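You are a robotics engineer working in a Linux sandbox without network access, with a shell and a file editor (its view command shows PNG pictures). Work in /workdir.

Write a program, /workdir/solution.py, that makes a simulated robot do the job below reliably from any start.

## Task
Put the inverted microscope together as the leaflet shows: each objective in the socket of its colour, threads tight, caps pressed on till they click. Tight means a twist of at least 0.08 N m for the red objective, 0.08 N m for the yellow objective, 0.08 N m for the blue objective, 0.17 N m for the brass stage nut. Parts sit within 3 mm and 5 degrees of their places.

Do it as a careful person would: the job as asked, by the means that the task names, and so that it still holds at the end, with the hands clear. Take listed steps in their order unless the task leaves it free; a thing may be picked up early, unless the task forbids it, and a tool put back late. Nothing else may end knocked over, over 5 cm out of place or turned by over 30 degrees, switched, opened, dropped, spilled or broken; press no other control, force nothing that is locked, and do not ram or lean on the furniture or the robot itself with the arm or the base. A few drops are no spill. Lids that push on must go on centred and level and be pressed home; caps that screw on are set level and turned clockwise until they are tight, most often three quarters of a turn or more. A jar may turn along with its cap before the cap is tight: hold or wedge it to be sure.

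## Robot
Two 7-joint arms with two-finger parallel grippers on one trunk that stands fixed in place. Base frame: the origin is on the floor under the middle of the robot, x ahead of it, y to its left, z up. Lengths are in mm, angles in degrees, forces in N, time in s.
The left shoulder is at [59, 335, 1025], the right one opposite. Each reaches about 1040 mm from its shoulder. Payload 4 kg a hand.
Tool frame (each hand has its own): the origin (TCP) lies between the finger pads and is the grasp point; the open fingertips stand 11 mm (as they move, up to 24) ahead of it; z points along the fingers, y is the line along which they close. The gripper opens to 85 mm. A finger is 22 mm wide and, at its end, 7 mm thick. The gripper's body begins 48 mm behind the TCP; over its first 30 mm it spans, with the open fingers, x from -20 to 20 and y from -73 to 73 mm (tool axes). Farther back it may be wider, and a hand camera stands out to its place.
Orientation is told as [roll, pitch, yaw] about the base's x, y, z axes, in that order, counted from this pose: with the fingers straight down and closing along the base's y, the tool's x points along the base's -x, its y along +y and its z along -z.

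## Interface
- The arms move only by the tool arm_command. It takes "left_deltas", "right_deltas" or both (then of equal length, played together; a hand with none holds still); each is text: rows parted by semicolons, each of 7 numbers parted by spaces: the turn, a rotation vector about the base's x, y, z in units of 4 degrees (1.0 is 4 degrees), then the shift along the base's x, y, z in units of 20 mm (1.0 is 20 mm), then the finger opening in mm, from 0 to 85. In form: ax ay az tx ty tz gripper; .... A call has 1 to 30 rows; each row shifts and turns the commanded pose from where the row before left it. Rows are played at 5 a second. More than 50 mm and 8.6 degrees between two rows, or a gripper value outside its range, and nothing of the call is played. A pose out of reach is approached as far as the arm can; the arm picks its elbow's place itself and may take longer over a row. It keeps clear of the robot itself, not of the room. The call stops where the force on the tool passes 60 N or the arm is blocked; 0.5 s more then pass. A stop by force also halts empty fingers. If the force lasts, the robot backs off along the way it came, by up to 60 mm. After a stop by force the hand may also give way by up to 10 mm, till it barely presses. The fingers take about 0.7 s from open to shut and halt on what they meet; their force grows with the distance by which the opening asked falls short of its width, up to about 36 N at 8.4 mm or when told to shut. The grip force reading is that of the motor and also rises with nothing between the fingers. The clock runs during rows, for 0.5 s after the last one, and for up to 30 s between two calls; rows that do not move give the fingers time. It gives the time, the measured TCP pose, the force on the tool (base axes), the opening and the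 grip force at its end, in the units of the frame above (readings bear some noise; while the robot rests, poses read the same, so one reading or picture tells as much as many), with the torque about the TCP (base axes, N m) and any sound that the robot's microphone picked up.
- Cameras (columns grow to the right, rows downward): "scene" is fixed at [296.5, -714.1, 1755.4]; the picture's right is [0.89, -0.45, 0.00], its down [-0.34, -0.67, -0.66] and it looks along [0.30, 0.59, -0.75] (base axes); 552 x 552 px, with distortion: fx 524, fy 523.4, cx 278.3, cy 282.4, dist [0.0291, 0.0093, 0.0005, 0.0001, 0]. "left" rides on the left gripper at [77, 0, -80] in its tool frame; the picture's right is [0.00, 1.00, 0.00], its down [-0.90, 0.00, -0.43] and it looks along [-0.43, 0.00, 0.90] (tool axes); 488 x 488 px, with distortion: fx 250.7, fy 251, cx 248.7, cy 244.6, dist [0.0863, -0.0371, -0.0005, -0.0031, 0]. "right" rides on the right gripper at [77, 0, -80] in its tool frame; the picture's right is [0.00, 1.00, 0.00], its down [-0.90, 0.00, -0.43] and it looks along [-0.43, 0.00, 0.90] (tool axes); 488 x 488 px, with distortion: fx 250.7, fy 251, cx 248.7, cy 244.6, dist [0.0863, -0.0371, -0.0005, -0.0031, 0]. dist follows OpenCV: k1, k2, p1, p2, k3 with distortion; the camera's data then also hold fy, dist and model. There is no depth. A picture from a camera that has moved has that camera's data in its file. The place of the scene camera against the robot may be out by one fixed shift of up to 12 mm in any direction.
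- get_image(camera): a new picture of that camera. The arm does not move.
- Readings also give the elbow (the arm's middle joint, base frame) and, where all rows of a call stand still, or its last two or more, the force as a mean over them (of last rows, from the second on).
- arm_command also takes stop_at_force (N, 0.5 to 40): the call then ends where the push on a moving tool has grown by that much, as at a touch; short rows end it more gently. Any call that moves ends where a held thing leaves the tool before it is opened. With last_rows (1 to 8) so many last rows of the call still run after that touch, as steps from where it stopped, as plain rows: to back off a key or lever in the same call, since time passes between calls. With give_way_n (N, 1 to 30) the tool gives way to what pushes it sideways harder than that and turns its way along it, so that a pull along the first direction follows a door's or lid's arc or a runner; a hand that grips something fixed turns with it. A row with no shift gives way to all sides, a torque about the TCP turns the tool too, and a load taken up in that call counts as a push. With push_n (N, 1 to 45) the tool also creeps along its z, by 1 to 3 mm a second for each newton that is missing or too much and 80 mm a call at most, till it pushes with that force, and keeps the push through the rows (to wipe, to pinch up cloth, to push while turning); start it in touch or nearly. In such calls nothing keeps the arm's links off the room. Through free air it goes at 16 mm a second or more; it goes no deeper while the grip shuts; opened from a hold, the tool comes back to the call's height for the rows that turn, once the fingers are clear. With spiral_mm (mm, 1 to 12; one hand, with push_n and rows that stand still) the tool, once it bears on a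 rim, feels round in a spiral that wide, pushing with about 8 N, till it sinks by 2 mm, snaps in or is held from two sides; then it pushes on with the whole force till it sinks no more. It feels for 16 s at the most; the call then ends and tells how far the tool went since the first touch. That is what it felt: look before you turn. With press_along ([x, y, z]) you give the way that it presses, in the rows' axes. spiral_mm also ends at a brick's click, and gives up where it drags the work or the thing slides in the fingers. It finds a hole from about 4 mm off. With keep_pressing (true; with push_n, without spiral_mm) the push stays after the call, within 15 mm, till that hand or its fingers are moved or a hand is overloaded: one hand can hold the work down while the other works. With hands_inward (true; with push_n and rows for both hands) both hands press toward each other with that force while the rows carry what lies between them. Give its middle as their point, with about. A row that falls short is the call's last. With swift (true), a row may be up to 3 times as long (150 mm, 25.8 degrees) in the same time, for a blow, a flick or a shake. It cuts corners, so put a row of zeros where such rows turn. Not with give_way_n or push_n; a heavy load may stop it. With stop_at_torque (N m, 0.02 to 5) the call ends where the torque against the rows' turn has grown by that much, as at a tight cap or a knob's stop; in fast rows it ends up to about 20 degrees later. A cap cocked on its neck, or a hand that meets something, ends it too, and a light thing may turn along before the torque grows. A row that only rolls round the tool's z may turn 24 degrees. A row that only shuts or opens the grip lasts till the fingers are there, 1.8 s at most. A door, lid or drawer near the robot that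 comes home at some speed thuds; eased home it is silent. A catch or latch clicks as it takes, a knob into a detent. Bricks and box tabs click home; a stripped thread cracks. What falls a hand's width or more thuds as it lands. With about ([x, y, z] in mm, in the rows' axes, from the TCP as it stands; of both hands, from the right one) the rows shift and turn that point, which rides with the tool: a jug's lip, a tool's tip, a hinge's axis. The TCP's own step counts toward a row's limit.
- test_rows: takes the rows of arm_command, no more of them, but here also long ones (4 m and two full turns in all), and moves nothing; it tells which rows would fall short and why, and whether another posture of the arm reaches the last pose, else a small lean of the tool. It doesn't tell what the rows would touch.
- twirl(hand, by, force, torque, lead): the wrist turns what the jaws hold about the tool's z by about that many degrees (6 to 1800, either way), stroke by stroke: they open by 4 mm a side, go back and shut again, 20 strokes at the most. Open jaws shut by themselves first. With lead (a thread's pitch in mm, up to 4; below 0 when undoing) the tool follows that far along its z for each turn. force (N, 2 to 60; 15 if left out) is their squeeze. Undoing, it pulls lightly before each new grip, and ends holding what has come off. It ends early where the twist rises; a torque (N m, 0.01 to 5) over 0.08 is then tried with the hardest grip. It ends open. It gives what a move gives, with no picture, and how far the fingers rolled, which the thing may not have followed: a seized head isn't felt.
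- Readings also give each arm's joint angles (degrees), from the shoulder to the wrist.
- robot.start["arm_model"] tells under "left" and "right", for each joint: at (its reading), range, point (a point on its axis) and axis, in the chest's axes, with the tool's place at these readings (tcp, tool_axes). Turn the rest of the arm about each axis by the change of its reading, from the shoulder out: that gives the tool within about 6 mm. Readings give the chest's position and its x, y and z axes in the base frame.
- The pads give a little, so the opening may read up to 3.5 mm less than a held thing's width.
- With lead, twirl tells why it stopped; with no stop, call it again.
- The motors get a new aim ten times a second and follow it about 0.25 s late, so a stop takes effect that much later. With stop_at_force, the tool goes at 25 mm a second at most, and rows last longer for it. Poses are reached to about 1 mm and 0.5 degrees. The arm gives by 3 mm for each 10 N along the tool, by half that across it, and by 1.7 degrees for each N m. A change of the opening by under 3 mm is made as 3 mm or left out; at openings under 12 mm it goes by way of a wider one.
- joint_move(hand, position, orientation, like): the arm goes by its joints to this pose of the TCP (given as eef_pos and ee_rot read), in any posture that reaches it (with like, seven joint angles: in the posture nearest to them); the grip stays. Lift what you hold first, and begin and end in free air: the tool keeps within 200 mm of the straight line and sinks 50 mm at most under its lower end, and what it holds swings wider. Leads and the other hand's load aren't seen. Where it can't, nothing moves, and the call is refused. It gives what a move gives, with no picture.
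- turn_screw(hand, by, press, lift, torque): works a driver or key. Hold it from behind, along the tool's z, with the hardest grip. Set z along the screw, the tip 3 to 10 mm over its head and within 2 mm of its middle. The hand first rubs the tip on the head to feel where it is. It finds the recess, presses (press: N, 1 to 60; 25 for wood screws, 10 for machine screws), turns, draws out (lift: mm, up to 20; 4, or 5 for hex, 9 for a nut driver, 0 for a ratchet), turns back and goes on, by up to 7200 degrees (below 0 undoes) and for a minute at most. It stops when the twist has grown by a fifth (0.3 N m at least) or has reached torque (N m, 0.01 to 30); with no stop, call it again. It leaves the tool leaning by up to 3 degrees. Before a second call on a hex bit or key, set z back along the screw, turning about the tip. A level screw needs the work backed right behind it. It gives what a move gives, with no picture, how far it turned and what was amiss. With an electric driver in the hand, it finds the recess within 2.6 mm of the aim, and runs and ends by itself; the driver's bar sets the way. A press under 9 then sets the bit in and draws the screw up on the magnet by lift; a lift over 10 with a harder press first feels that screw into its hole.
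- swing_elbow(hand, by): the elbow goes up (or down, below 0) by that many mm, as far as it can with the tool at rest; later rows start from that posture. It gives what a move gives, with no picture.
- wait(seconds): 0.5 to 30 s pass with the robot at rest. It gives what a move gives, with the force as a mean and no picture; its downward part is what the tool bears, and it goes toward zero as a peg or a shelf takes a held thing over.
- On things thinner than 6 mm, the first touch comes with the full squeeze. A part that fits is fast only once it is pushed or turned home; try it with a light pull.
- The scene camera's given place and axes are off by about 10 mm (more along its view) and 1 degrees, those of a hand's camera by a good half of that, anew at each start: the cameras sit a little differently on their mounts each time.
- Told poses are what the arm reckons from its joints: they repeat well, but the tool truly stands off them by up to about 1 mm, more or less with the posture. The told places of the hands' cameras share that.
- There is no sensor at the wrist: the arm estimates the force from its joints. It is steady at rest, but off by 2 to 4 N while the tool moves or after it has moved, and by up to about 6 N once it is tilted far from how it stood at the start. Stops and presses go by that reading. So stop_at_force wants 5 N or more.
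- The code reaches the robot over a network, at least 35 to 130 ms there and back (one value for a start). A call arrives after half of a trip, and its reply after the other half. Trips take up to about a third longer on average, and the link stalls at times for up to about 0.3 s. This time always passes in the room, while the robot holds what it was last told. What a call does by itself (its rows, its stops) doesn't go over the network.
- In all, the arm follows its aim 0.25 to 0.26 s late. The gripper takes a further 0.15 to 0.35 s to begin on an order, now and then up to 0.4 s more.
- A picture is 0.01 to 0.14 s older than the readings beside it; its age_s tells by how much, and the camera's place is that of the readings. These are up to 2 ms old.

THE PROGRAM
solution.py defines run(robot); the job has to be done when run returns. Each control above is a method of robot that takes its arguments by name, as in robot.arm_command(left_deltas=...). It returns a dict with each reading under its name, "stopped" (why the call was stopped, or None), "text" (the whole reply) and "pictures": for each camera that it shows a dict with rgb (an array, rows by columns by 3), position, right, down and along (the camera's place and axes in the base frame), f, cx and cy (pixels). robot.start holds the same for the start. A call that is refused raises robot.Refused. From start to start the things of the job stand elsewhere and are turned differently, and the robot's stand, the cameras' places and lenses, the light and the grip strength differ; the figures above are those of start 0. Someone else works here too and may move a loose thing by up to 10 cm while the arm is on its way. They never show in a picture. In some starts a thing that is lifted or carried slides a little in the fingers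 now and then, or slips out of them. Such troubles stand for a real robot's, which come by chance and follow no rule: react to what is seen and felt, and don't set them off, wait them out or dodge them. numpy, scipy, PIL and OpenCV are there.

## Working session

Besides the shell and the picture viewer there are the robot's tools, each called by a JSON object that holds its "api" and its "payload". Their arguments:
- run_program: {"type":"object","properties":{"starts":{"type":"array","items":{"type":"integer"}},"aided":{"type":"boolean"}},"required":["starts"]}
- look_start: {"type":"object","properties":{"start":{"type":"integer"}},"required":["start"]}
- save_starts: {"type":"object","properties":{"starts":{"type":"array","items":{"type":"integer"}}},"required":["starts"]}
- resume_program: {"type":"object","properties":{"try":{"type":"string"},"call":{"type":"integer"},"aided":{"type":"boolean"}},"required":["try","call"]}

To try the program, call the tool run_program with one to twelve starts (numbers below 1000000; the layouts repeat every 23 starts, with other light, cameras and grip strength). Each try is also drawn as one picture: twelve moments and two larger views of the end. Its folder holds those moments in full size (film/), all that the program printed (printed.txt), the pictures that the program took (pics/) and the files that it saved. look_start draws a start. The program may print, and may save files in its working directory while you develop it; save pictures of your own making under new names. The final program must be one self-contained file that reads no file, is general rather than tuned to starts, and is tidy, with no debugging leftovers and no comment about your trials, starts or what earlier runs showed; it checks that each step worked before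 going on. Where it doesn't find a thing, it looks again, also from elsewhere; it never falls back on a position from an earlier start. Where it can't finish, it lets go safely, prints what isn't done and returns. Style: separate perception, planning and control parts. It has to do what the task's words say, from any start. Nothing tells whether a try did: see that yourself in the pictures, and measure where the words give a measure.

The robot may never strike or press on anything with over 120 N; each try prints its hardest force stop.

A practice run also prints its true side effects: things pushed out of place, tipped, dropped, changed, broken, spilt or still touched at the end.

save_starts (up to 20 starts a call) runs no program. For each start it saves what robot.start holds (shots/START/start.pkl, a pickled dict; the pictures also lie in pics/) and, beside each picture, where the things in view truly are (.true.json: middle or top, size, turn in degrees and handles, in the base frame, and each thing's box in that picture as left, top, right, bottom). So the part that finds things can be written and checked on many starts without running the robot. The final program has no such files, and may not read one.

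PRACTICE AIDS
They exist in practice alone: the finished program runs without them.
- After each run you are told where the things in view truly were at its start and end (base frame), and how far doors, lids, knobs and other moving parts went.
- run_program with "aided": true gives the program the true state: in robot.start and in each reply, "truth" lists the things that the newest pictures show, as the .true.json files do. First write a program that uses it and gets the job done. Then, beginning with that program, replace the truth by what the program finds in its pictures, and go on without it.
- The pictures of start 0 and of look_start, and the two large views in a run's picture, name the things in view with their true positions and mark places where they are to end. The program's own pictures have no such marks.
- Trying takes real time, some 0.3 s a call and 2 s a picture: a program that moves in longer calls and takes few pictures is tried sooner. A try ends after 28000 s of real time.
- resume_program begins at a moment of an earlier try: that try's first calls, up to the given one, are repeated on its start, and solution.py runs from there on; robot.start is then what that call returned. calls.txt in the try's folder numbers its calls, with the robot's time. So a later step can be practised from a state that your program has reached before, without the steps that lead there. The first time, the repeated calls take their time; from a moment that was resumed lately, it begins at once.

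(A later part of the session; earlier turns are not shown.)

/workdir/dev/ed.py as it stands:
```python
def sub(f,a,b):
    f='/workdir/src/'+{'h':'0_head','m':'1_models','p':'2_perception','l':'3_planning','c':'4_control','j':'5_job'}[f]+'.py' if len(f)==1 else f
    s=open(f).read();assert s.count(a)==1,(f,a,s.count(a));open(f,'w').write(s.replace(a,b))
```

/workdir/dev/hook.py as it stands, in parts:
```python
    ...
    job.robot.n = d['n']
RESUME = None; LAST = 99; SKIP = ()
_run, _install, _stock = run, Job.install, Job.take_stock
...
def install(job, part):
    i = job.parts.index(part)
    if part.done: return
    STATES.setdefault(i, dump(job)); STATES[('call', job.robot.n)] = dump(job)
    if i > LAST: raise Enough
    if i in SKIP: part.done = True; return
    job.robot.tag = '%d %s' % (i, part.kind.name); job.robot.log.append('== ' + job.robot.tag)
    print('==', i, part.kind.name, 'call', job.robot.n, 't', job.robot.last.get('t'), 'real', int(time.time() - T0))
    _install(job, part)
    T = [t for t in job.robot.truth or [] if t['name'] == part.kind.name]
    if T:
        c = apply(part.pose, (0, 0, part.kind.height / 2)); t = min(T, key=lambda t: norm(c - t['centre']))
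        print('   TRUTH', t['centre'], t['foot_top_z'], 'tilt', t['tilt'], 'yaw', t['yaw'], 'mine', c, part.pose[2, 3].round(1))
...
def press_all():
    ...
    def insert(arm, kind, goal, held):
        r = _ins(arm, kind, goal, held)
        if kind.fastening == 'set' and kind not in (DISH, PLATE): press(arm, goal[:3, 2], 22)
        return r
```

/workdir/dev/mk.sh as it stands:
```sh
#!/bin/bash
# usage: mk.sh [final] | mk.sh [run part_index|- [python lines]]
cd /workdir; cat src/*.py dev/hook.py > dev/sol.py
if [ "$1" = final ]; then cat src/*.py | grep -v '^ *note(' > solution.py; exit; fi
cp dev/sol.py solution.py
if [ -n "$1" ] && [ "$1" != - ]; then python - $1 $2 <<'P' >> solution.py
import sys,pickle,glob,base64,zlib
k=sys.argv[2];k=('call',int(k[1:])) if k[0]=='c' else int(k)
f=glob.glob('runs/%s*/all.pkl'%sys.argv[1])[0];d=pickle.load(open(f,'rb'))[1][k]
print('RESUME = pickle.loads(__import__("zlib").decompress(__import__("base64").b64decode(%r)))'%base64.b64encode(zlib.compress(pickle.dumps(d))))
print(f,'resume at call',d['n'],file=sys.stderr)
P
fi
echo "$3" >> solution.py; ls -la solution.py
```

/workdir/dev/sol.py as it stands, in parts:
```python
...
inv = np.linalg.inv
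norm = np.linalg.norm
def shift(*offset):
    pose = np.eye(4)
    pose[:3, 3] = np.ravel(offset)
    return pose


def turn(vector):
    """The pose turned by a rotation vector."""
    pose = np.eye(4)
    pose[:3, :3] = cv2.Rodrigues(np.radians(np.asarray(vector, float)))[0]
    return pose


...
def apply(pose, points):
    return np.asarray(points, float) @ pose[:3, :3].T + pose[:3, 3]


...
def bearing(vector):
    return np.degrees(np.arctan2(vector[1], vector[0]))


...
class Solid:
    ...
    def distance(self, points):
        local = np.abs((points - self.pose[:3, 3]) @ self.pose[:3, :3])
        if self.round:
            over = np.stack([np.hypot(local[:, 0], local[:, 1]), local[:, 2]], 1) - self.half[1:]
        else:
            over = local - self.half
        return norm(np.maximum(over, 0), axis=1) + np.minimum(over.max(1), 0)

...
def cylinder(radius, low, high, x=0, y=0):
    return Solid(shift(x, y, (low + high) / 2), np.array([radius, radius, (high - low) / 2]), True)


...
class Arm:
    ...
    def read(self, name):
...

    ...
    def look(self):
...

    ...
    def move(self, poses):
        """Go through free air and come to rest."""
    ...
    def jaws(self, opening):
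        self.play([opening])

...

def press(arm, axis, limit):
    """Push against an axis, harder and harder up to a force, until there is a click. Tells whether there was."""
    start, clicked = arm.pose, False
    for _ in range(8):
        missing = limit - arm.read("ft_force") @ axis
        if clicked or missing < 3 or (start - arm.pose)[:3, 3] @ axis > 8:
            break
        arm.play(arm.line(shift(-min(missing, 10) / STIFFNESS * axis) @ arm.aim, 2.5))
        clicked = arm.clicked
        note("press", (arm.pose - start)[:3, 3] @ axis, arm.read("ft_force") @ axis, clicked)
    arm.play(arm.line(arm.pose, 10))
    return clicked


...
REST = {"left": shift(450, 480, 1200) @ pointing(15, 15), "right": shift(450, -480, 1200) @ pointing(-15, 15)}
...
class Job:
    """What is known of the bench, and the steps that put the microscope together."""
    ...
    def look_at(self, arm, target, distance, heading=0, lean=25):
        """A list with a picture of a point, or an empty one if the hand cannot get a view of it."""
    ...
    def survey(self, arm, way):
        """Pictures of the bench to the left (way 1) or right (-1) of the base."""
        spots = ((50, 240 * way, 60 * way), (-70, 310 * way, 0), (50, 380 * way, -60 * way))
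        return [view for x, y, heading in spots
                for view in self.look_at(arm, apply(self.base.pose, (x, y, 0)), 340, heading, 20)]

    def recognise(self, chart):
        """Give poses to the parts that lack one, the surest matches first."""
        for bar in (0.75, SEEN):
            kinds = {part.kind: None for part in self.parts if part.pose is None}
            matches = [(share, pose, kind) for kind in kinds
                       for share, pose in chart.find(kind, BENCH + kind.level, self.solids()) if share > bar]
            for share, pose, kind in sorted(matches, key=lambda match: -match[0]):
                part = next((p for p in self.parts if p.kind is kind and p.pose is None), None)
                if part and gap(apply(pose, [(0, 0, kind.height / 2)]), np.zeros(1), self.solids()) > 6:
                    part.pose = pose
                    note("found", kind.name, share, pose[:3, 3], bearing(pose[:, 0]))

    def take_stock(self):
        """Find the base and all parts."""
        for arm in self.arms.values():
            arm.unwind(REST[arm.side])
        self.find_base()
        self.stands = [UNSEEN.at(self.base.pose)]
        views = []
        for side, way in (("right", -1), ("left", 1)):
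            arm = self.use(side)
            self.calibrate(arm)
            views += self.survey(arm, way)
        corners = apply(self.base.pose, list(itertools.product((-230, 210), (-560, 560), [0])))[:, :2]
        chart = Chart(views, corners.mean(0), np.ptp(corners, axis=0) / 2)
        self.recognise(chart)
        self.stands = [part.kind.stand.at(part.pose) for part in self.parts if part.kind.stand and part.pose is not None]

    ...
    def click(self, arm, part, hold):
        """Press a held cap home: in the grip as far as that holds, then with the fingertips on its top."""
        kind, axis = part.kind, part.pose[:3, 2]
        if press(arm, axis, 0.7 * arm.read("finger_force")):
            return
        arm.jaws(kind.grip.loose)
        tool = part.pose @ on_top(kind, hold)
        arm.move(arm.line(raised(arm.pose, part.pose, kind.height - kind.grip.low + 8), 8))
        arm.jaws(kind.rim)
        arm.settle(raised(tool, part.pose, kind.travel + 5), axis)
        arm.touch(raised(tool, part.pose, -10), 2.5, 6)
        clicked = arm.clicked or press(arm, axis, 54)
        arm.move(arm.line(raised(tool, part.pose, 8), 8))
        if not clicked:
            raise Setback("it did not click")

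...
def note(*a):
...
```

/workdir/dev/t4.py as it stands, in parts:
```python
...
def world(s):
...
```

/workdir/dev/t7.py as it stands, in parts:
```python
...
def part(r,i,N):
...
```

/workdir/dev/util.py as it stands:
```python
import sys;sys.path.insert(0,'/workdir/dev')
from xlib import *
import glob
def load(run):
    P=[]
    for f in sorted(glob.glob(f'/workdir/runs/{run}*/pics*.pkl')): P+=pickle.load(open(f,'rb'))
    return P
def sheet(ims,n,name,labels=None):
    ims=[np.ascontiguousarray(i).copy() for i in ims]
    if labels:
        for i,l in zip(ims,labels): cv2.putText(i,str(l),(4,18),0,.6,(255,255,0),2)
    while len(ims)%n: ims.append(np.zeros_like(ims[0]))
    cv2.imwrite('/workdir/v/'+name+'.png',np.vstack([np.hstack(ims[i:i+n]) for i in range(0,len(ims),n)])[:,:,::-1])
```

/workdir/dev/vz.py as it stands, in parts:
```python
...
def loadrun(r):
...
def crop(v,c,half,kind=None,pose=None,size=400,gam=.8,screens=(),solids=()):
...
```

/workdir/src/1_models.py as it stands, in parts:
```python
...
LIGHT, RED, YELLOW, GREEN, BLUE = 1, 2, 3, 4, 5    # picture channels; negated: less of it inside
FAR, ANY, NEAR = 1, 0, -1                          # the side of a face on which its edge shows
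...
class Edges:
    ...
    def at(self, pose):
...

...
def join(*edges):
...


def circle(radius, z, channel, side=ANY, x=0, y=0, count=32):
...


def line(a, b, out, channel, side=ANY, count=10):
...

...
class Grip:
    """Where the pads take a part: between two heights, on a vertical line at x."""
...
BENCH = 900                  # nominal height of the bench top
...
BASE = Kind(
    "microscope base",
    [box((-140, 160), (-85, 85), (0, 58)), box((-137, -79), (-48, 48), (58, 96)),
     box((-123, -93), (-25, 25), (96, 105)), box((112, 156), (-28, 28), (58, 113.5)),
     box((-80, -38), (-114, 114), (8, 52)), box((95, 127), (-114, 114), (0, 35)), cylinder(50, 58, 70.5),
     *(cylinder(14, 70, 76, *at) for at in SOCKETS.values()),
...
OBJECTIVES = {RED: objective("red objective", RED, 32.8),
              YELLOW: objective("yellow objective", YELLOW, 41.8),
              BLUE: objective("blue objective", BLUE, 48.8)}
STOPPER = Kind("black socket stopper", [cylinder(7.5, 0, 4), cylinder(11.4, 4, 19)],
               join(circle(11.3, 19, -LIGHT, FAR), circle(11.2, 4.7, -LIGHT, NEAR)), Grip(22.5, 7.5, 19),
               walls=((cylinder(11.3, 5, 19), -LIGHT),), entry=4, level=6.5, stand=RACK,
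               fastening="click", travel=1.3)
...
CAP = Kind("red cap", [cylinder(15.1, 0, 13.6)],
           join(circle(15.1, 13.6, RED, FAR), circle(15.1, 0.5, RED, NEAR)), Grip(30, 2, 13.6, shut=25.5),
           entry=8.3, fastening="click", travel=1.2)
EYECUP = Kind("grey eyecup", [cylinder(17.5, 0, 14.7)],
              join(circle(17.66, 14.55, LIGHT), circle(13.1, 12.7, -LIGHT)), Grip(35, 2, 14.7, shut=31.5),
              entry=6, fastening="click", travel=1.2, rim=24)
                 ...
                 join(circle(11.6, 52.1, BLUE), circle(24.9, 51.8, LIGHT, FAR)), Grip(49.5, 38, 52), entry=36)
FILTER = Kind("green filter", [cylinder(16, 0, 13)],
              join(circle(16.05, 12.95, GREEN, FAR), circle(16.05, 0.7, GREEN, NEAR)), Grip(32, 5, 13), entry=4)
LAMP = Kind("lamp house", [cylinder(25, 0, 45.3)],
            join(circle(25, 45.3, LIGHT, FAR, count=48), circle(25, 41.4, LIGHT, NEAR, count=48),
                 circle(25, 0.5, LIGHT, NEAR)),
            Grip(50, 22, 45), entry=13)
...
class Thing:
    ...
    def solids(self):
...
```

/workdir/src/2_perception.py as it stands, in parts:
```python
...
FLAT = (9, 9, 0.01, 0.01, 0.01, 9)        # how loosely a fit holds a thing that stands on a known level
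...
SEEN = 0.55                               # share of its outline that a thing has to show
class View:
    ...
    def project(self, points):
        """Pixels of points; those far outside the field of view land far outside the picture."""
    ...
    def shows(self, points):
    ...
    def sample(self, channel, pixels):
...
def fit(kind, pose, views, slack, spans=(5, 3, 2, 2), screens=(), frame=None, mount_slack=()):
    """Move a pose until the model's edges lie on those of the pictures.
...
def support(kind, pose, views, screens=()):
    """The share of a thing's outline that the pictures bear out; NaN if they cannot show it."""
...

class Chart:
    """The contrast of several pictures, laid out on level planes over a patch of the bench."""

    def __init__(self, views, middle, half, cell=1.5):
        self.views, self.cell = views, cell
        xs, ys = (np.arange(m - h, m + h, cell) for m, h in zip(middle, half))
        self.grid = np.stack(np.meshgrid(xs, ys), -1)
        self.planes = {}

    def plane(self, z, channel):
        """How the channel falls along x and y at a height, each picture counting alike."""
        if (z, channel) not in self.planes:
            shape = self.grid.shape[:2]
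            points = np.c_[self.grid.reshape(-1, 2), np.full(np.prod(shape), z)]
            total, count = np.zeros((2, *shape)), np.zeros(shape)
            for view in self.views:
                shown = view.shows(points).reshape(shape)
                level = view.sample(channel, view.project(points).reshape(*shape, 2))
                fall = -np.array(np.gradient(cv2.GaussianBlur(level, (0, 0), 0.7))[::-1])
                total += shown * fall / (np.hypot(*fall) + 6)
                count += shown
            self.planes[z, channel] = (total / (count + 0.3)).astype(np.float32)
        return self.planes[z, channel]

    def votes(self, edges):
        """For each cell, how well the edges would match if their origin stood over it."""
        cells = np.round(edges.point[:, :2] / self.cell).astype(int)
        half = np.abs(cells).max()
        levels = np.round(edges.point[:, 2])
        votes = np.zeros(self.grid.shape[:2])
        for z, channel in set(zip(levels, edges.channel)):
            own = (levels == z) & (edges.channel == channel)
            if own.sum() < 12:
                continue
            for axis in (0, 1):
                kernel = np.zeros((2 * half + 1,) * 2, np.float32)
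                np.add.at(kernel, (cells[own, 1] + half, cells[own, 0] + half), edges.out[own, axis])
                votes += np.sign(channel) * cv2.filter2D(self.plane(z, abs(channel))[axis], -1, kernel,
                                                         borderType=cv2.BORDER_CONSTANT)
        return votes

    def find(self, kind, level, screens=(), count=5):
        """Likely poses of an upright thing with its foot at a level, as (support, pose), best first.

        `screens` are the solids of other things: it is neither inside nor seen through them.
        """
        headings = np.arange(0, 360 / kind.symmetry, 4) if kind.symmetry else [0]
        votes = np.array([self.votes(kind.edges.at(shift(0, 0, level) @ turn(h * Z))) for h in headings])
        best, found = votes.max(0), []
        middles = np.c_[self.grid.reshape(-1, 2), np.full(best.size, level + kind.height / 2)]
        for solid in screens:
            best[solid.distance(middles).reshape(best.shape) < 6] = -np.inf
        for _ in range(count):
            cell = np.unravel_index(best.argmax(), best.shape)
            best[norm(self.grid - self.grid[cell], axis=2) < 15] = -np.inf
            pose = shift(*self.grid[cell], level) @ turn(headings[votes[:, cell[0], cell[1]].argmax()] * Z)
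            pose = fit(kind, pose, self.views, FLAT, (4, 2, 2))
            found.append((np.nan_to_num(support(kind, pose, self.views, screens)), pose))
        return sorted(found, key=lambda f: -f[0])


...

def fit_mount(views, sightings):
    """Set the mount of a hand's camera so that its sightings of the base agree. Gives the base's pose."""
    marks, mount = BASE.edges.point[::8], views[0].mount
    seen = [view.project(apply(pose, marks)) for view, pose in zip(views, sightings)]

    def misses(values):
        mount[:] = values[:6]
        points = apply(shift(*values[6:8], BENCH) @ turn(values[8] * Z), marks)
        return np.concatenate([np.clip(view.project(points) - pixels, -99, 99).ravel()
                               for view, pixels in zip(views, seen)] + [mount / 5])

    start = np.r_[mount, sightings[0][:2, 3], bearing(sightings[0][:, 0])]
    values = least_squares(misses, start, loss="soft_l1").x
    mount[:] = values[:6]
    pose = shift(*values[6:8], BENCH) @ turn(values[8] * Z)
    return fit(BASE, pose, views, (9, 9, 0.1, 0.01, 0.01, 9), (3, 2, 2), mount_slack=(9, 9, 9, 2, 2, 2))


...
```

View /workdir/v/a.png

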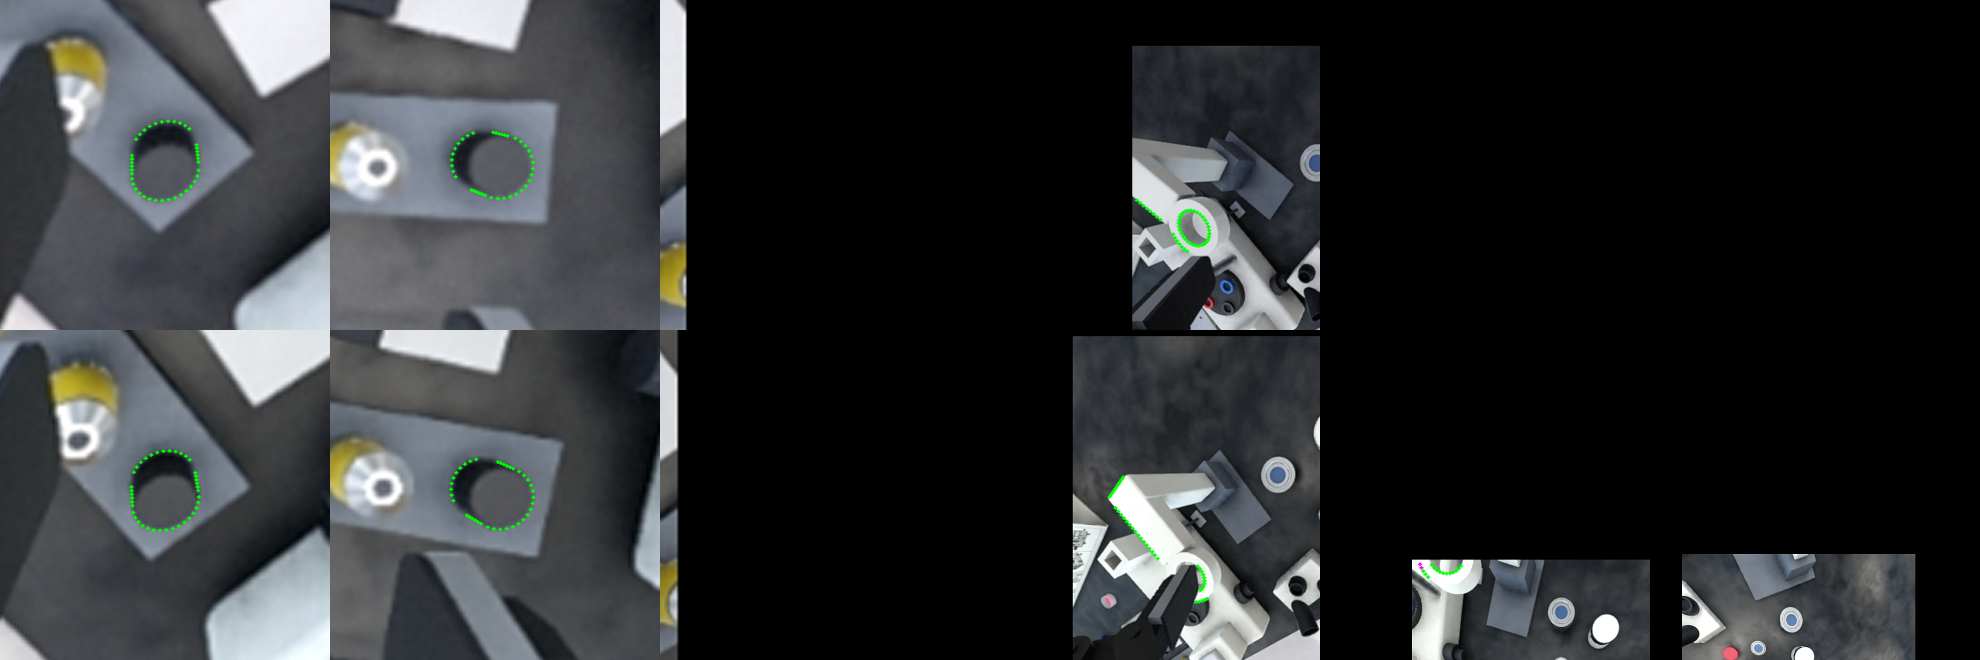

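```bash
cd /workdir/dev && cat > e.py <<'E'
from ed import sub
s=open('../src/2_perception.py').read()
a=s.index('class Chart:');b=s.index('def fit_mount')
s=s[:a]+'''class Chart:
    """The contrast of several pictures, laid out on level planes over a patch of the bench."""

    def __init__(self, views, frame, half, cell=1.5):
        self.views, self.frame, self.cell = views, frame, cell
        self.grid = np.stack(np.meshgrid(*(np.arange(-h, h, cell) for h in half)), -1)
        self.shape = self.grid.shape[:2]
        self.planes = {}

    def points(self, z):
        return apply(self.frame, np.c_[self.grid.reshape(-1, 2), np.full(np.prod(self.shape), z)])

    def plane(self, z, channel, side):
        """How a channel falls along x and y at a height, as far as edges on that side could cause it."""
        if (z, channel, side) not in self.planes:
            points, total, count = self.points(z), np.zeros((*self.shape, 2)), np.zeros(self.shape)
            for view in self.views:
                shown = view.shows(points).reshape(self.shape)
                level = view.sample(channel, view.project(points).reshape(*self.shape, 2))
                fall = -np.stack(np.gradient(cv2.GaussianBlur(level, (0, 0), 0.7))[::-1], -1)
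                sight = self.grid - apply(inv(self.frame), view.pose[:3, 3])[:2]
                counted = shown & (side * (sight * fall).sum(2) >= 0)
                total += fall * (counted / (norm(fall, axis=2) + 6))[..., None]
                count += shown
            self.planes[z, channel, side] = (total / (count[..., None] + 0.3)).astype(np.float32)
        return self.planes[z, channel, side]

    def votes(self, edges):
        """For each cell, how well the edges would match if their origin stood over it."""
        cells = np.round(edges.point[:, :2] / self.cell).astype(int)
        half = np.abs(cells).max()
        keys = np.c_[np.round(edges.point[:, 2]), edges.channel, edges.side].astype(int)
        votes = np.zeros(self.shape)
        for key in np.unique(keys, axis=0):
            own = (keys == key).all(1)
            for axis in (0, 1) if own.sum() >= 12 else ():
                kernel = np.zeros((2 * half + 1,) * 2, np.float32)
                np.add.at(kernel, (cells[own, 1] + half, cells[own, 0] + half), edges.out[own, axis])
                votes += cv2.filter2D(self.plane(*key)[..., axis], -1, kernel, borderType=cv2.BORDER_CONSTANT)
        return votes

    def find(self, kind, screens=(), count=6):
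        """Likely poses of a part that stands as it is kept, as (support, pose), best first.

        `screens` are the solids of other things: it is neither inside nor seen through them.
        """
        headings = np.arange(0, 360 / kind.symmetry, 4) if kind.symmetry else [0]
        stances = [shift(0, 0, kind.level) @ turn(heading * Z) for heading in headings]
        votes = np.array([self.votes(kind.edges.at(stance)) for stance in stances])
        best, middles, found = votes.max(0), self.points(kind.level + kind.height / 2), []
        for solid in screens:
            best[solid.distance(middles).reshape(self.shape) < 6] = -np.inf
        for _ in range(count):
            row, column = np.unravel_index(best.argmax(), self.shape)
            best[norm(self.grid - self.grid[row, column], axis=2) < 15] = -np.inf
            pose = self.frame @ shift(*self.grid[row, column], 0) @ stances[votes[:, row, column].argmax()]
            pose = fit(kind, pose, self.views, FLAT, (4, 2, 2))
            found.append((np.nan_to_num(support(kind, pose, self.views, screens)), pose))
        return sorted(found, key=lambda f: -f[0])


def spot_base(view, middle, half):
    """The pose of the microscope's base as one picture has it, or None. The turret's rings give it away."""
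    chart = Chart([view], shift(*middle, BENCH), half, 2.5)
    headings = np.arange(-90, 90, 6)
    rings = BASE.edges[BASE.edges.channel > LIGHT]
    votes = np.array([np.min([chart.votes(rings[rings.channel == colour].at(turn(heading * Z)))
                              for colour in OBJECTIVES], 0) for heading in headings])
    heading, row, column = np.unravel_index(votes.argmax(), votes.shape)
    pose = chart.frame @ shift(*chart.grid[row, column], 0) @ turn(headings[heading] * Z)
    turret = pose @ shift(0, 0, 76)
    pose = fit(replace(BASE, edges=rings), pose, [view], (9, 9, 3, 0.1, 0.1, 9), (4, 3, 2), frame=turret)
    pose = fit(BASE, pose, [view], (9, 9, 3, 0.5, 0.5, 9), (5, 3, 2, 2), frame=turret)
    return pose if support(BASE, pose, [view]) > SEEN else None


'''+s[b:]
open('../src/2_perception.py','w').write(s)
sub('j','chart.find(kind, BENCH + kind.level, self.solids())','chart.find(kind, self.solids())')
sub('j','''        corners = apply(self.base.pose, list(itertools.product((-230, 210), (-560, 560), [0])))[:, :2]
        chart = Chart(views, corners.mean(0), np.ptp(corners, axis=0) / 2)
        self.recognise(chart)
''','''        self.recognise(Chart(views, self.base.pose @ shift(-15, 0, 0), (215, 560)))
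''')
sub('j','''        spots = ((50, 240 * way, 60 * way), (-70, 310 * way, 0), (50, 380 * way, -60 * way))
        return [view for x, y, heading in spots
                for view in self.look_at(arm, apply(self.base.pose, (x, y, 0)), 340, heading, 20)]''',
'''        spots = ((70, 170, 140, 0), (50, 240, 0, 60), (-70, 310, 0, 0), (50, 380, 0, -60))
        return [view for x, y, z, heading in spots
                for view in self.look_at(arm, apply(self.base.pose, (x, y * way, z)), 340 - z / 2, heading * way, 20)]''')
sub('j','''                    note("found", kind.name, share, pose[:3, 3], bearing(pose[:, 0]))
''','''                    note("found", kind.name, share, pose[:3, 3], bearing(pose[:, 0])) if share < .85 else 0
''')
E
python e.py; ./mk.sh >/dev/null; cd /workdir/dev; cat > t9.py <<'E'
from vz import *
from t4 import world
class R: start={h+k:[0,0,0] for h in('left','right') for k in('_eef_pos','_ee_rot')}
for r in sys.argv[1:]:
    s=int(r.split('start')[1]);P,S,V=loadrun(r);base,parts=world(s%23)
    vs=[V[p['n']] for p in P if not p['tag'] and p['cam']!='scene'];n=len(vs)//2;vs=vs[6:n]+vs[n+6:]
    j=Job(R);j.base.pose=S[0]['things'][0][0];t=time.time()
    j.recognise(Chart(vs,j.base.pose@shift(-15,0,0),(215,560)))
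    print(r,round(time.time()-t),[p.kind.name for p in j.parts if p.pose is None],[(p.kind.name,p.pose[:3,3]) for p in j.parts if p.pose is not None and p.kind not in(CAP,LAMP,EYECUP) and min(norm(p.pose-q.pose) for q in parts if q.kind is p.kind and q.pose is not None)>6])
E
python t9.py 012_start0 012_start1 012_start2
```

```text
   found yellow objective 0.84 [565.61 221.35 906.45] -9.14
   found lamp pillar 0.83 [ 788.39 -192.99  903.96] 5.13
   found black socket stopper 0.68 [903.   408.58 906.46] -9.14
   found green filter 0.61 [ 500.17 -455.33  899.95] -9.14
012_start0 46 [] [('black socket stopper', array([903.  , 408.58, 906.46]))]
   found blue objective 0.84 [501.12 373.43 906.5 ] 0.61
   found blue dish ring 0.81 [716.67 532.79 900.01] 0.61
   found red objective 0.77 [504.88 324.61 906.5 ] 0.61
012_start1 39 [] []
   found green filter 0.64 [ 641.39 -227.21  900.05] 11.04
012_start2 40 [] []
```

```bash
cd /workdir/dev && cat > t10.py <<'E'
from vz import *
from t4 import world
P,S,V=loadrun('012_start0');base,parts=world(0)
vs=[V[p['n']] for p in P if not p['tag'] and p['cam']!='scene'];B=S[0]['things'][0][0]
c=Chart(vs[-3:],B@shift(-15,320,0),(215,240));print([(round(s,2),p[:2,3]) for s,p in c.find(STOPPER)])
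v=c.votes(STOPPER.edges.at(shift(0,0,6.5)));print(v.max())
c=Chart(vs[6:9],B@shift(-15,-320,0),(215,240));F=c.find(FILTER);print([(round(s,2),p[:2,3]) for s,p in F])
ims=[cv2.resize(np.repeat(np.clip(v/v.max()*255,0,255).astype('uint8')[...,None],3,2),(330,330))]+[crop(w,F[0][1][:3,3],40,FILTER,F[0][1],330) for w in vs[6:9]]+[cv2.resize(w.p['rgb'],(330,330)) for w in vs[-3:]]
sheet(ims,4,'a')
E
python t10.py
```

```text
[(np.float64(1.0), array([560.91, 171.3 ])), (np.float64(0.68), array([903.  , 408.65])), (np.float64(0.53), array([756.87, 405.77])), (np.float64(0.51), array([904.05, 326.36])), (np.float64(0.31), array([617.04, 218.  ])), (np.float64(0.18), array([635.32, 284.21]))]
20.46452522277832
[(np.float64(0.61), array([ 500.17, -455.33])), (np.float64(0.61), array([ 500.45, -454.5 ])), (np.float64(0.61), array([ 500.37, -455.39])), (np.float64(0.13), array([ 489.85, -462.67])), (np.float64(0.11), array([ 486.25, -451.84])), (np.float64(0.08), array([ 506.79, -469.85]))]
```

View /workdir/v/a.png

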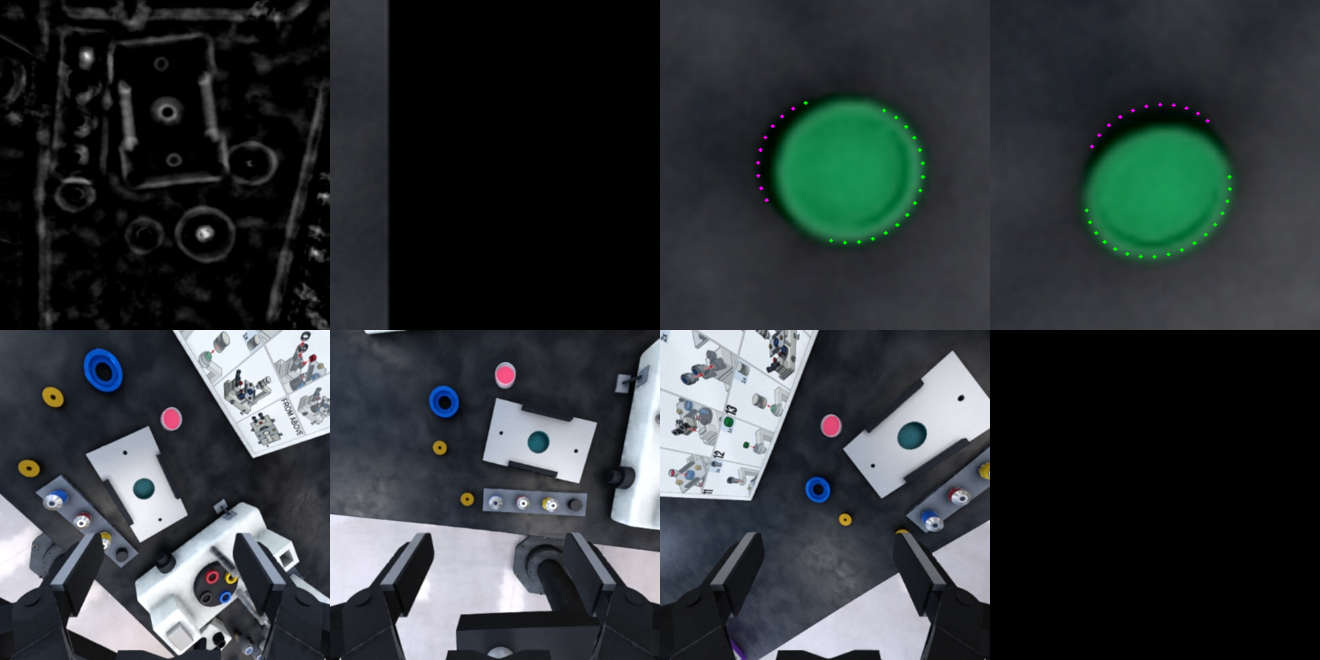

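```bash
cd /workdir/dev && cat > e.py <<'E'
from ed import sub
sub('m','''[cylinder(16, 0, 13)],
              join(circle(16.05, 12.95, GREEN, FAR), circle(16.05, 0.7, GREEN, NEAR)), Grip(32, 5, 13), entry=4)''','''[cylinder(16, 0, 13)], circle(15.9, 13, GREEN), Grip(32, 5, 13), entry=4)''')
sub('j','''        """Pictures of the bench to the left (way 1) or right (-1) of the base."""''','''        """A chart of the bench to the left (way 1) or right (-1) of the base."""''')
sub('j','''        return [view for x, y, z, heading in spots
                for view in self.look_at(arm, apply(self.base.pose, (x, y * way, z)), 340 - z / 2, heading * way, 20)]''',
'''        views = [view for x, y, z, heading in spots
                 for view in self.look_at(arm, apply(self.base.pose, (x, y * way, z)), 340 - z / 2, heading * way, 20)]
        return Chart(views, self.base.pose @ shift(-15, 320 * way, 0), (215, 250))''')
sub('j','def recognise(self, chart):','def recognise(self, charts):')
sub('j','''for kind in kinds
''','''for kind in kinds for chart in charts
''')
sub('j','''        views = []
        for side''','''        charts = []
        for side''')
sub('j','''            views += self.survey(arm, way)
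        self.recognise(Chart(views, self.base.pose @ shift(-15, 0, 0), (215, 560)))''','''            charts.append(self.survey(arm, way))
        self.recognise(charts)''')
sub('c','''(start - arm.pose)[:3, 3] @ axis > 8:''','''(start - arm.pose)[:3, 3] @ axis > depth:''')
sub('c','def press(arm, axis, limit):','def press(arm, axis, limit, depth):')
sub('j','press(arm, axis, 0.7 * arm.read("finger_force"))','press(arm, axis, 0.7 * arm.read("finger_force"), 2.5)')
sub('j','press(arm, axis, 54)','press(arm, axis, 54, 8)')
sub('hook.py','press(arm, goal[:3, 2], 22)','press(arm, goal[:3, 2], 22, 2.5)')
sub('hook.py','''    _install(job, part)
''','''    try: _install(job, part)
    except Setback as e:
        if not GO_ON: raise
        print('   SETBACK', e)
        for a in job.arms.values():
            if norm((a.pose - REST[a.side])[:3, 3]) > 20:
                a.look(); a.jaws(part.kind.grip.loose); a.move(a.line(a.pose @ shift(0, 0, -50), 8)); a.look()
        part.done = True; return
''')
sub('hook.py','RESUME = None;','RESUME = None; GO_ON = False;')
E
python e.py; ./mk.sh - - "GO_ON=True; press_all()"
```

```text
-rw-r--r-- 1 agent agent 64053 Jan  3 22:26 solution.py
```

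{"api": "run_program", "payload": {"starts": [0,2], "aided": true}}

```text
start 0: the program ran to its end; ended at 1554 s after 654 calls; force stops 0; side effects: inv ocular1 on the floor; picture: runs/013_start0/film.png
truly, at the start (base frame, mm): stage plate middle [681.0, 239.0, 925.0], turned -106.0 degrees; blue dish ring middle [758.0, 406.0, 908.0], turned -99.0 degrees; pink culture dish middle [802.0, 294.0, 906.0], turned -91.0 degrees; binocular head middle [535.0, -158.0, 941.0], turned -87.0 degrees; eyepiece middle [586.0, -276.0, 926.0], turned -67.0 degrees; eyepiece middle [591.0, -340.0, 926.0], turned -80.0 degrees; lamp pillar middle [734.0, -197.0, 994.0], turned -87.0 degrees; condenser middle [663.0, -305.0, 928.0], turned -88.0 degrees; green filter middle [500.0, -455.0, 906.0], turned -124.0 degrees; red objective middle [571.0, 271.0, 923.0], turned -95.0 degrees; yellow objective middle [567.0, 222.0, 927.0], turned -95.0 degrees; blue objective middle [576.0, 321.0, 931.0], turned -95.0 degrees; black socket stopper middle [562.0, 172.0, 916.0], turned -95.0 degrees; brass stage nut middle [581.0, 376.0, 908.0], turned -99.0 degrees; brass stage nut middle [679.0, 421.0, 908.0], turned -106.0 degrees; grey eyecup middle [512.0, -371.0, 908.0], turned -91.0 degrees
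truly, at the end (base frame, mm): stage plate middle [686.0, -8.0, 1039.0], turned -99.0 degrees; blue dish ring middle [687.0, -8.0, 1039.0], turned -130.0 degrees; pink culture dish middle [687.0, -8.0, 1052.0], turned -109.0 degrees; binocular head middle [533.0, 16.0, 1037.0], turned -99.0 degrees; lamp pillar middle [682.0, -7.0, 1017.0], turned -103.0 degrees; condenser middle [1005.0, -30.0, 922.0], turned -174.0 degrees; green filter middle [652.0, -38.0, 1051.0], turned -7.0 degrees; red objective middle [659.0, 29.0, 989.0], turned -98.0 degrees; blue objective middle [649.0, -36.0, 997.0], turned -84.0 degrees; black socket stopper middle [621.0, 2.0, 982.0], turned -105.0 degrees; brass stage nut middle [675.0, -77.0, 1044.0], turned -166.0 degrees; brass stage nut middle [698.0, 61.0, 1044.0], turned -110.0 degrees; grey eyecup middle [513.0, -371.0, 908.0], turned -92.0 degrees; grey eyecup middle [451.0, -311.0, 908.0], turned -102.0 degrees; lamp house middle [668.0, -310.0, 925.0], turned -81.0 degrees; lens holder middle [569.0, 246.0, 905.0], turned -95.0 degrees
truly, parts that move: lot records drawer slides from 0 (shut) to 400 (open) mm: 0 at the start, 0 to 0 on the way, 0 at the end
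= 15 lamp pillar call 579 t 1412.2 real 1389
   plan right 45.00 2.73 -9.17 0
   close look 0.82 [ 790.81 -194.54  904.07] 2.95
   width 40.10 38
   held [-0.95  0.74  0.38] [-0.06  0.   -0.05] 0.69
   in hand 136.35 [ 1.94 -0.02  1.09] [-0.01  0.85  0.01] [0.22 0.01 0.45] [ 0.01  0.13 -0.01] 0.56
   parent nudged [ 0. -0.  0.] [-0.  0.  0.]
   insert 38.30
     ! 595 {'the right tool went since the first touch': [-2.8, -2.8, -1.0]}
   after spiral 37.40
   press -0.60 9.80 False
   press -0.90 16.30 False
   press -1.30 20.70 False
   off [-2.9  -0.14 37.02] [ 0.3  -2.15  1.61]
   inspect 0.08 [ 0.55 -1.56  0.  ] [ 0.    0.   -0.16]
   TRUTH [680.0, -6.0, 1018.0] [930.0, 1105.0] tilt 80 yaw -103.0 mine [ 787.72  -25.5  1063.48] 973.5
== 16 condenser call 602 t 1462.8 real 1441
   plan right 35.00 10.87 20.74 0
   close look 1.00 [ 664.44 -304.95  900.07] -9.15
   width 49.20 49.50
   held [-0.02  0.51 -1.03] [-0.07 -0.1  -0.05] 1.00
   in hand 0.23 [0.35 0.03 0.1 ] [ 0.    0.42 -0.  ] [-0.81  0.03 -0.38] [ 0.   -1.06  0.  ] 0.47
   parent nudged [-0. -0.  0.] [ 0. -0.  0.]
   insert -13.07
   press -7.70 -1.20 False
   off [  0.6   -0.68 -21.37] [-0.15 -0.04  0.18]
   inspect 0.03 [ 1.53 -0.29  0.  ] [ 0.  0. -0.]
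   TRUTH [705.0, -7.0, 1115.0] [1081.0, 1148.0] tilt 11 yaw -108.0 mine [ 688.59   -9.7  1145.45] 1117.4
== 17 green filter call 619 t 1491.2 real 1472
   plan right 30.00 -9.15 20.87 0
   close look 1.00 [ 500.49 -456.04  900.07] -9.16
   width 31.90 32
   held [-0.42  0.32  0.46] [0.07 0.2  0.23] 1.00
   in hand 0.56 [ 0.05  0.03 -0.03] [-0.   -0.26 -0.  ] [-0.74 -0.    1.12] [-0.    0.41 -0.  ] 0.91
   parent nudged [0. 0. 0.] [-0.  0. -0.]
   insert -11.98
   press -8.50 2.50 False
   off [  0.59   0.46 -20.27] [-0.13 -0.14  0.08]
   inspect 0.02 [-1.37 -3.07 -0.  ] [ 0. -0. -0.]
   TRUTH [685.0, -41.0, 1051.0] [1032.0, 1071.0] tilt 90 yaw 175.0 mine [ 689.01  -13.33 1175.95] 1169.4
== 18 lamp house call 636 t 1521.3 real 1502
   plan right 35.00 0.81 20.87 0
   close look 1.00 [ 615.38 -431.06  900.07] -9.24
   width 49.70 50
   held [0.56 0.33 0.08] [ 0.16 -0.1   0.2 ] 1.00
   in hand 4.69 [ 0.25  0.04 -0.1 ] [0.   0.17 0.  ] [ 0.94 -0.04 -4.02] [-0.   -0.94 -0.  ] 0.62
   parent nudged [ 0.  0. -0.] [-0.  0. -0.]
   insert -11.63
   press -8.20 -1.50 False
   off [ -0.15  -0.14 -19.95] [ 0.1   0.2  -0.19]
     ! 652 {'heard': 'thud, thud'}
   inspect 0.11 [-1.62  1.63 -0.  ] [-0. -0.  0.]
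END t 1553.8 real 1537 cpu 100 calls 654 pics 101

start 2: the program ran to its end; ended at 1418 s after 583 calls; force stops 1, the hardest at 60 N; side effects: inv ocular1 on the floor; inv eyecup1 on the floor; picture: runs/013_start2/film.png
truly, at the start (base frame, mm): stage plate middle [574.0, 444.0, 925.0], turned -82.0 degrees; blue dish ring middle [603.0, 638.0, 908.0], turned -88.0 degrees; pink culture dish middle [709.0, 521.0, 906.0], turned -100.0 degrees; binocular head middle [549.0, -11.0, 941.0], turned -72.0 degrees; eyepiece middle [653.0, -101.0, 926.0], turned -98.0 degrees; eyepiece middle [619.0, -161.0, 926.0], turned -79.0 degrees; lamp pillar middle [733.0, 44.0, 994.0], turned -84.0 degrees; condenser middle [740.0, -66.0, 928.0], turned -86.0 degrees; green filter middle [642.0, -227.0, 906.0], turned -107.0 degrees; red objective middle [474.0, 427.0, 923.0], turned -79.0 degrees; yellow objective middle [483.0, 378.0, 927.0], turned -79.0 degrees; blue objective middle [464.0, 476.0, 931.0], turned -79.0 degrees; black socket stopper middle [492.0, 329.0, 916.0], turned -79.0 degrees; brass stage nut middle [475.0, 630.0, 908.0], turned -67.0 degrees; brass stage nut middle [514.0, 594.0, 908.0], turned -81.0 degrees; grey eyecup middle [554.0, -164.0, 908.0], turned -88.0 degrees
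truly, at the end (base frame, mm): stage plate middle [666.0, 216.0, 1039.0], turned -79.0 degrees; blue dish ring middle [666.0, 217.0, 1039.0], turned -117.0 degrees; pink culture dish middle [666.0, 216.0, 1050.0], turned -120.0 degrees; binocular head middle [512.0, 186.0, 1037.0], turned -78.0 degrees; eyepiece middle [471.0, 143.0, 1079.0], turned -68.0 degrees; eyepiece middle [101.0, 475.0, 16.0], turned 75.0 degrees; lamp pillar middle [667.0, 207.0, 1017.0], turned -83.0 degrees; condenser middle [1168.0, 282.0, 922.0], turned -84.0 degrees; green filter middle [845.0, 243.0, 906.0], turned -163.0 degrees; brass stage nut middle [652.0, 285.0, 1044.0], turned -104.0 degrees; brass stage nut middle [679.0, 147.0, 1044.0], turned -46.0 degrees; grey eyecup middle [553.0, -164.0, 908.0], turned -86.0 degrees; grey eyecup middle [-4.0, -634.0, 18.0], turned 63.0 degrees; red port cap middle [538.0, 191.0, 1056.0], turned -55.0 degrees; lamp house middle [702.0, 225.0, 1107.0], turned -54.0 degrees; lens holder middle [478.0, 402.0, 905.0], turned -80.0 degrees
pillar call 506 t 1267.0 real 1265
   plan left 35.00 6.59 11.05 0
   close look 0.87 [789.21  49.21 904.04] 6.43
   width 40.00 38
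   held [-1.13 -0.13  0.34] [ 0.33 -0.1  -0.33] 0.82
   in hand 0.83 [1.31 0.01 0.83] [ 0.01  0.53 -0.02] [ 1.39 -0.01  0.6 ] [-0.01  0.54  0.01] 0.71
   parent nudged [ 0. -0. -0.] [0. 0. 0.]
   insert 38.58
     ! 520 {'the left tool went since the first touch': [-1.6, -4.4, -0.7]}
   after spiral 37.48
   press -0.30 10.00 False
   press -0.60 18.20 False
   press -0.90 20.60 False
   off [-0.27 -1.46 37.55] [ 0.15 -1.89  2.17]
   inspect 0.15 [ 4.6  -0.88  0.  ] [ 0.    0.   -0.79]
   TRUTH [667.0, 206.0, 1017.0] [929.0, 1104.0] tilt 79 yaw -83.0 mine [ 769.59  234.37 1063.57] 973.6
== 16 condenser call 527 t 1323.0 real 1317
   plan left 25.00 -28.98 -19.74 0
   close look 1.00 [740.49 -66.91 900.03] 11.01
   width 49.30 49.50
   held [0.17 0.53 0.53] [-0.15 -0.1  -0.1 ] 0.95
   in hand 0.43 [ 0.69  0.05 -0.67] [ 0.   -0.07 -0.  ] [ 0.32 -0.04 -0.29] [-0.    0.29 -0.  ] 0.53
   parent nudged [-0.  0.  0.] [-0. -0. -0.]
   insert -12.40
   press -7.80 -0.10 False
   off [  0.83  -0.09 -19.97] [-0.1  -0.27 -0.14]
     ! 543 {'heard': 'thud'}
   inspect 0.22 [4.75 0.76 0.  ] [-0.  0. -0.]
   TRUTH [1168.0, 282.0, 922.0] [888.0, 957.0] tilt 77 yaw -84.0 mine [ 674.56  216.15 1145.54] 1117.5
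== 17 green filter call 544 t 1351.5 real 1344
   plan left 25.00 -39.00 -19.15 0
   close look 1.00 [ 641.78 -227.62  900.03] 11.00
   width 31.60 32
   held [0.14 0.39 1.47] [ 0.22 -0.2   0.18] 1.00
   in hand 0.25 [ 0.2   0.02 -0.22] [-0.   -0.17 -0.  ] [-0.36 -0.01  0.66] [0.   0.22 0.  ] 1.00
   parent nudged [-0.  0. -0.] [-0. -0.  0.]
   insert -11.71
   press -7.70 1.70 False
   off [  0.25  -0.04 -19.21] [-0.    0.02 -0.06]
   inspect 0.03 [ 4.34 -1.03  0.  ] [ 0.  0. -0.]
   TRUTH [692.0, 220.0, 1091.0] [1081.0, 1102.0] tilt 11 yaw -103.0 mine [ 678.89  215.22 1176.04] 1169.5
== 18 lamp house call 563 t 1383.8 real 1374
   plan left 30.00 -29.03 -19.15 0
   close look 1.00 [ 748.92 -156.47  900.04] 10.93
   width 49.60 50
   held [0.16 0.9  0.75] [-0.04  0.1  -0.11] 1.00
   in hand 0.39 [ 0.    0.03 -0.27] [ 0.   -0.26  0.  ] [-0.02 -0.04  0.03] [-0.   0.3 -0. ] 0.52
   parent nudged [ 0.  0. -0.] [ 0. -0.  0.]
   insert -11.60
   press -8.10 -0.10 False
   off [ -0.03  -0.34 -19.8 ] [-0.17  0.07  0.17]
     ! 580 {'heard': 'thud'}
   inspect 0.11 [ 3.03 -0.15  0.  ] [ 0.  0. -0.]
END t 1418.4 real 1405 cpu 85 calls 583 pics 101
```

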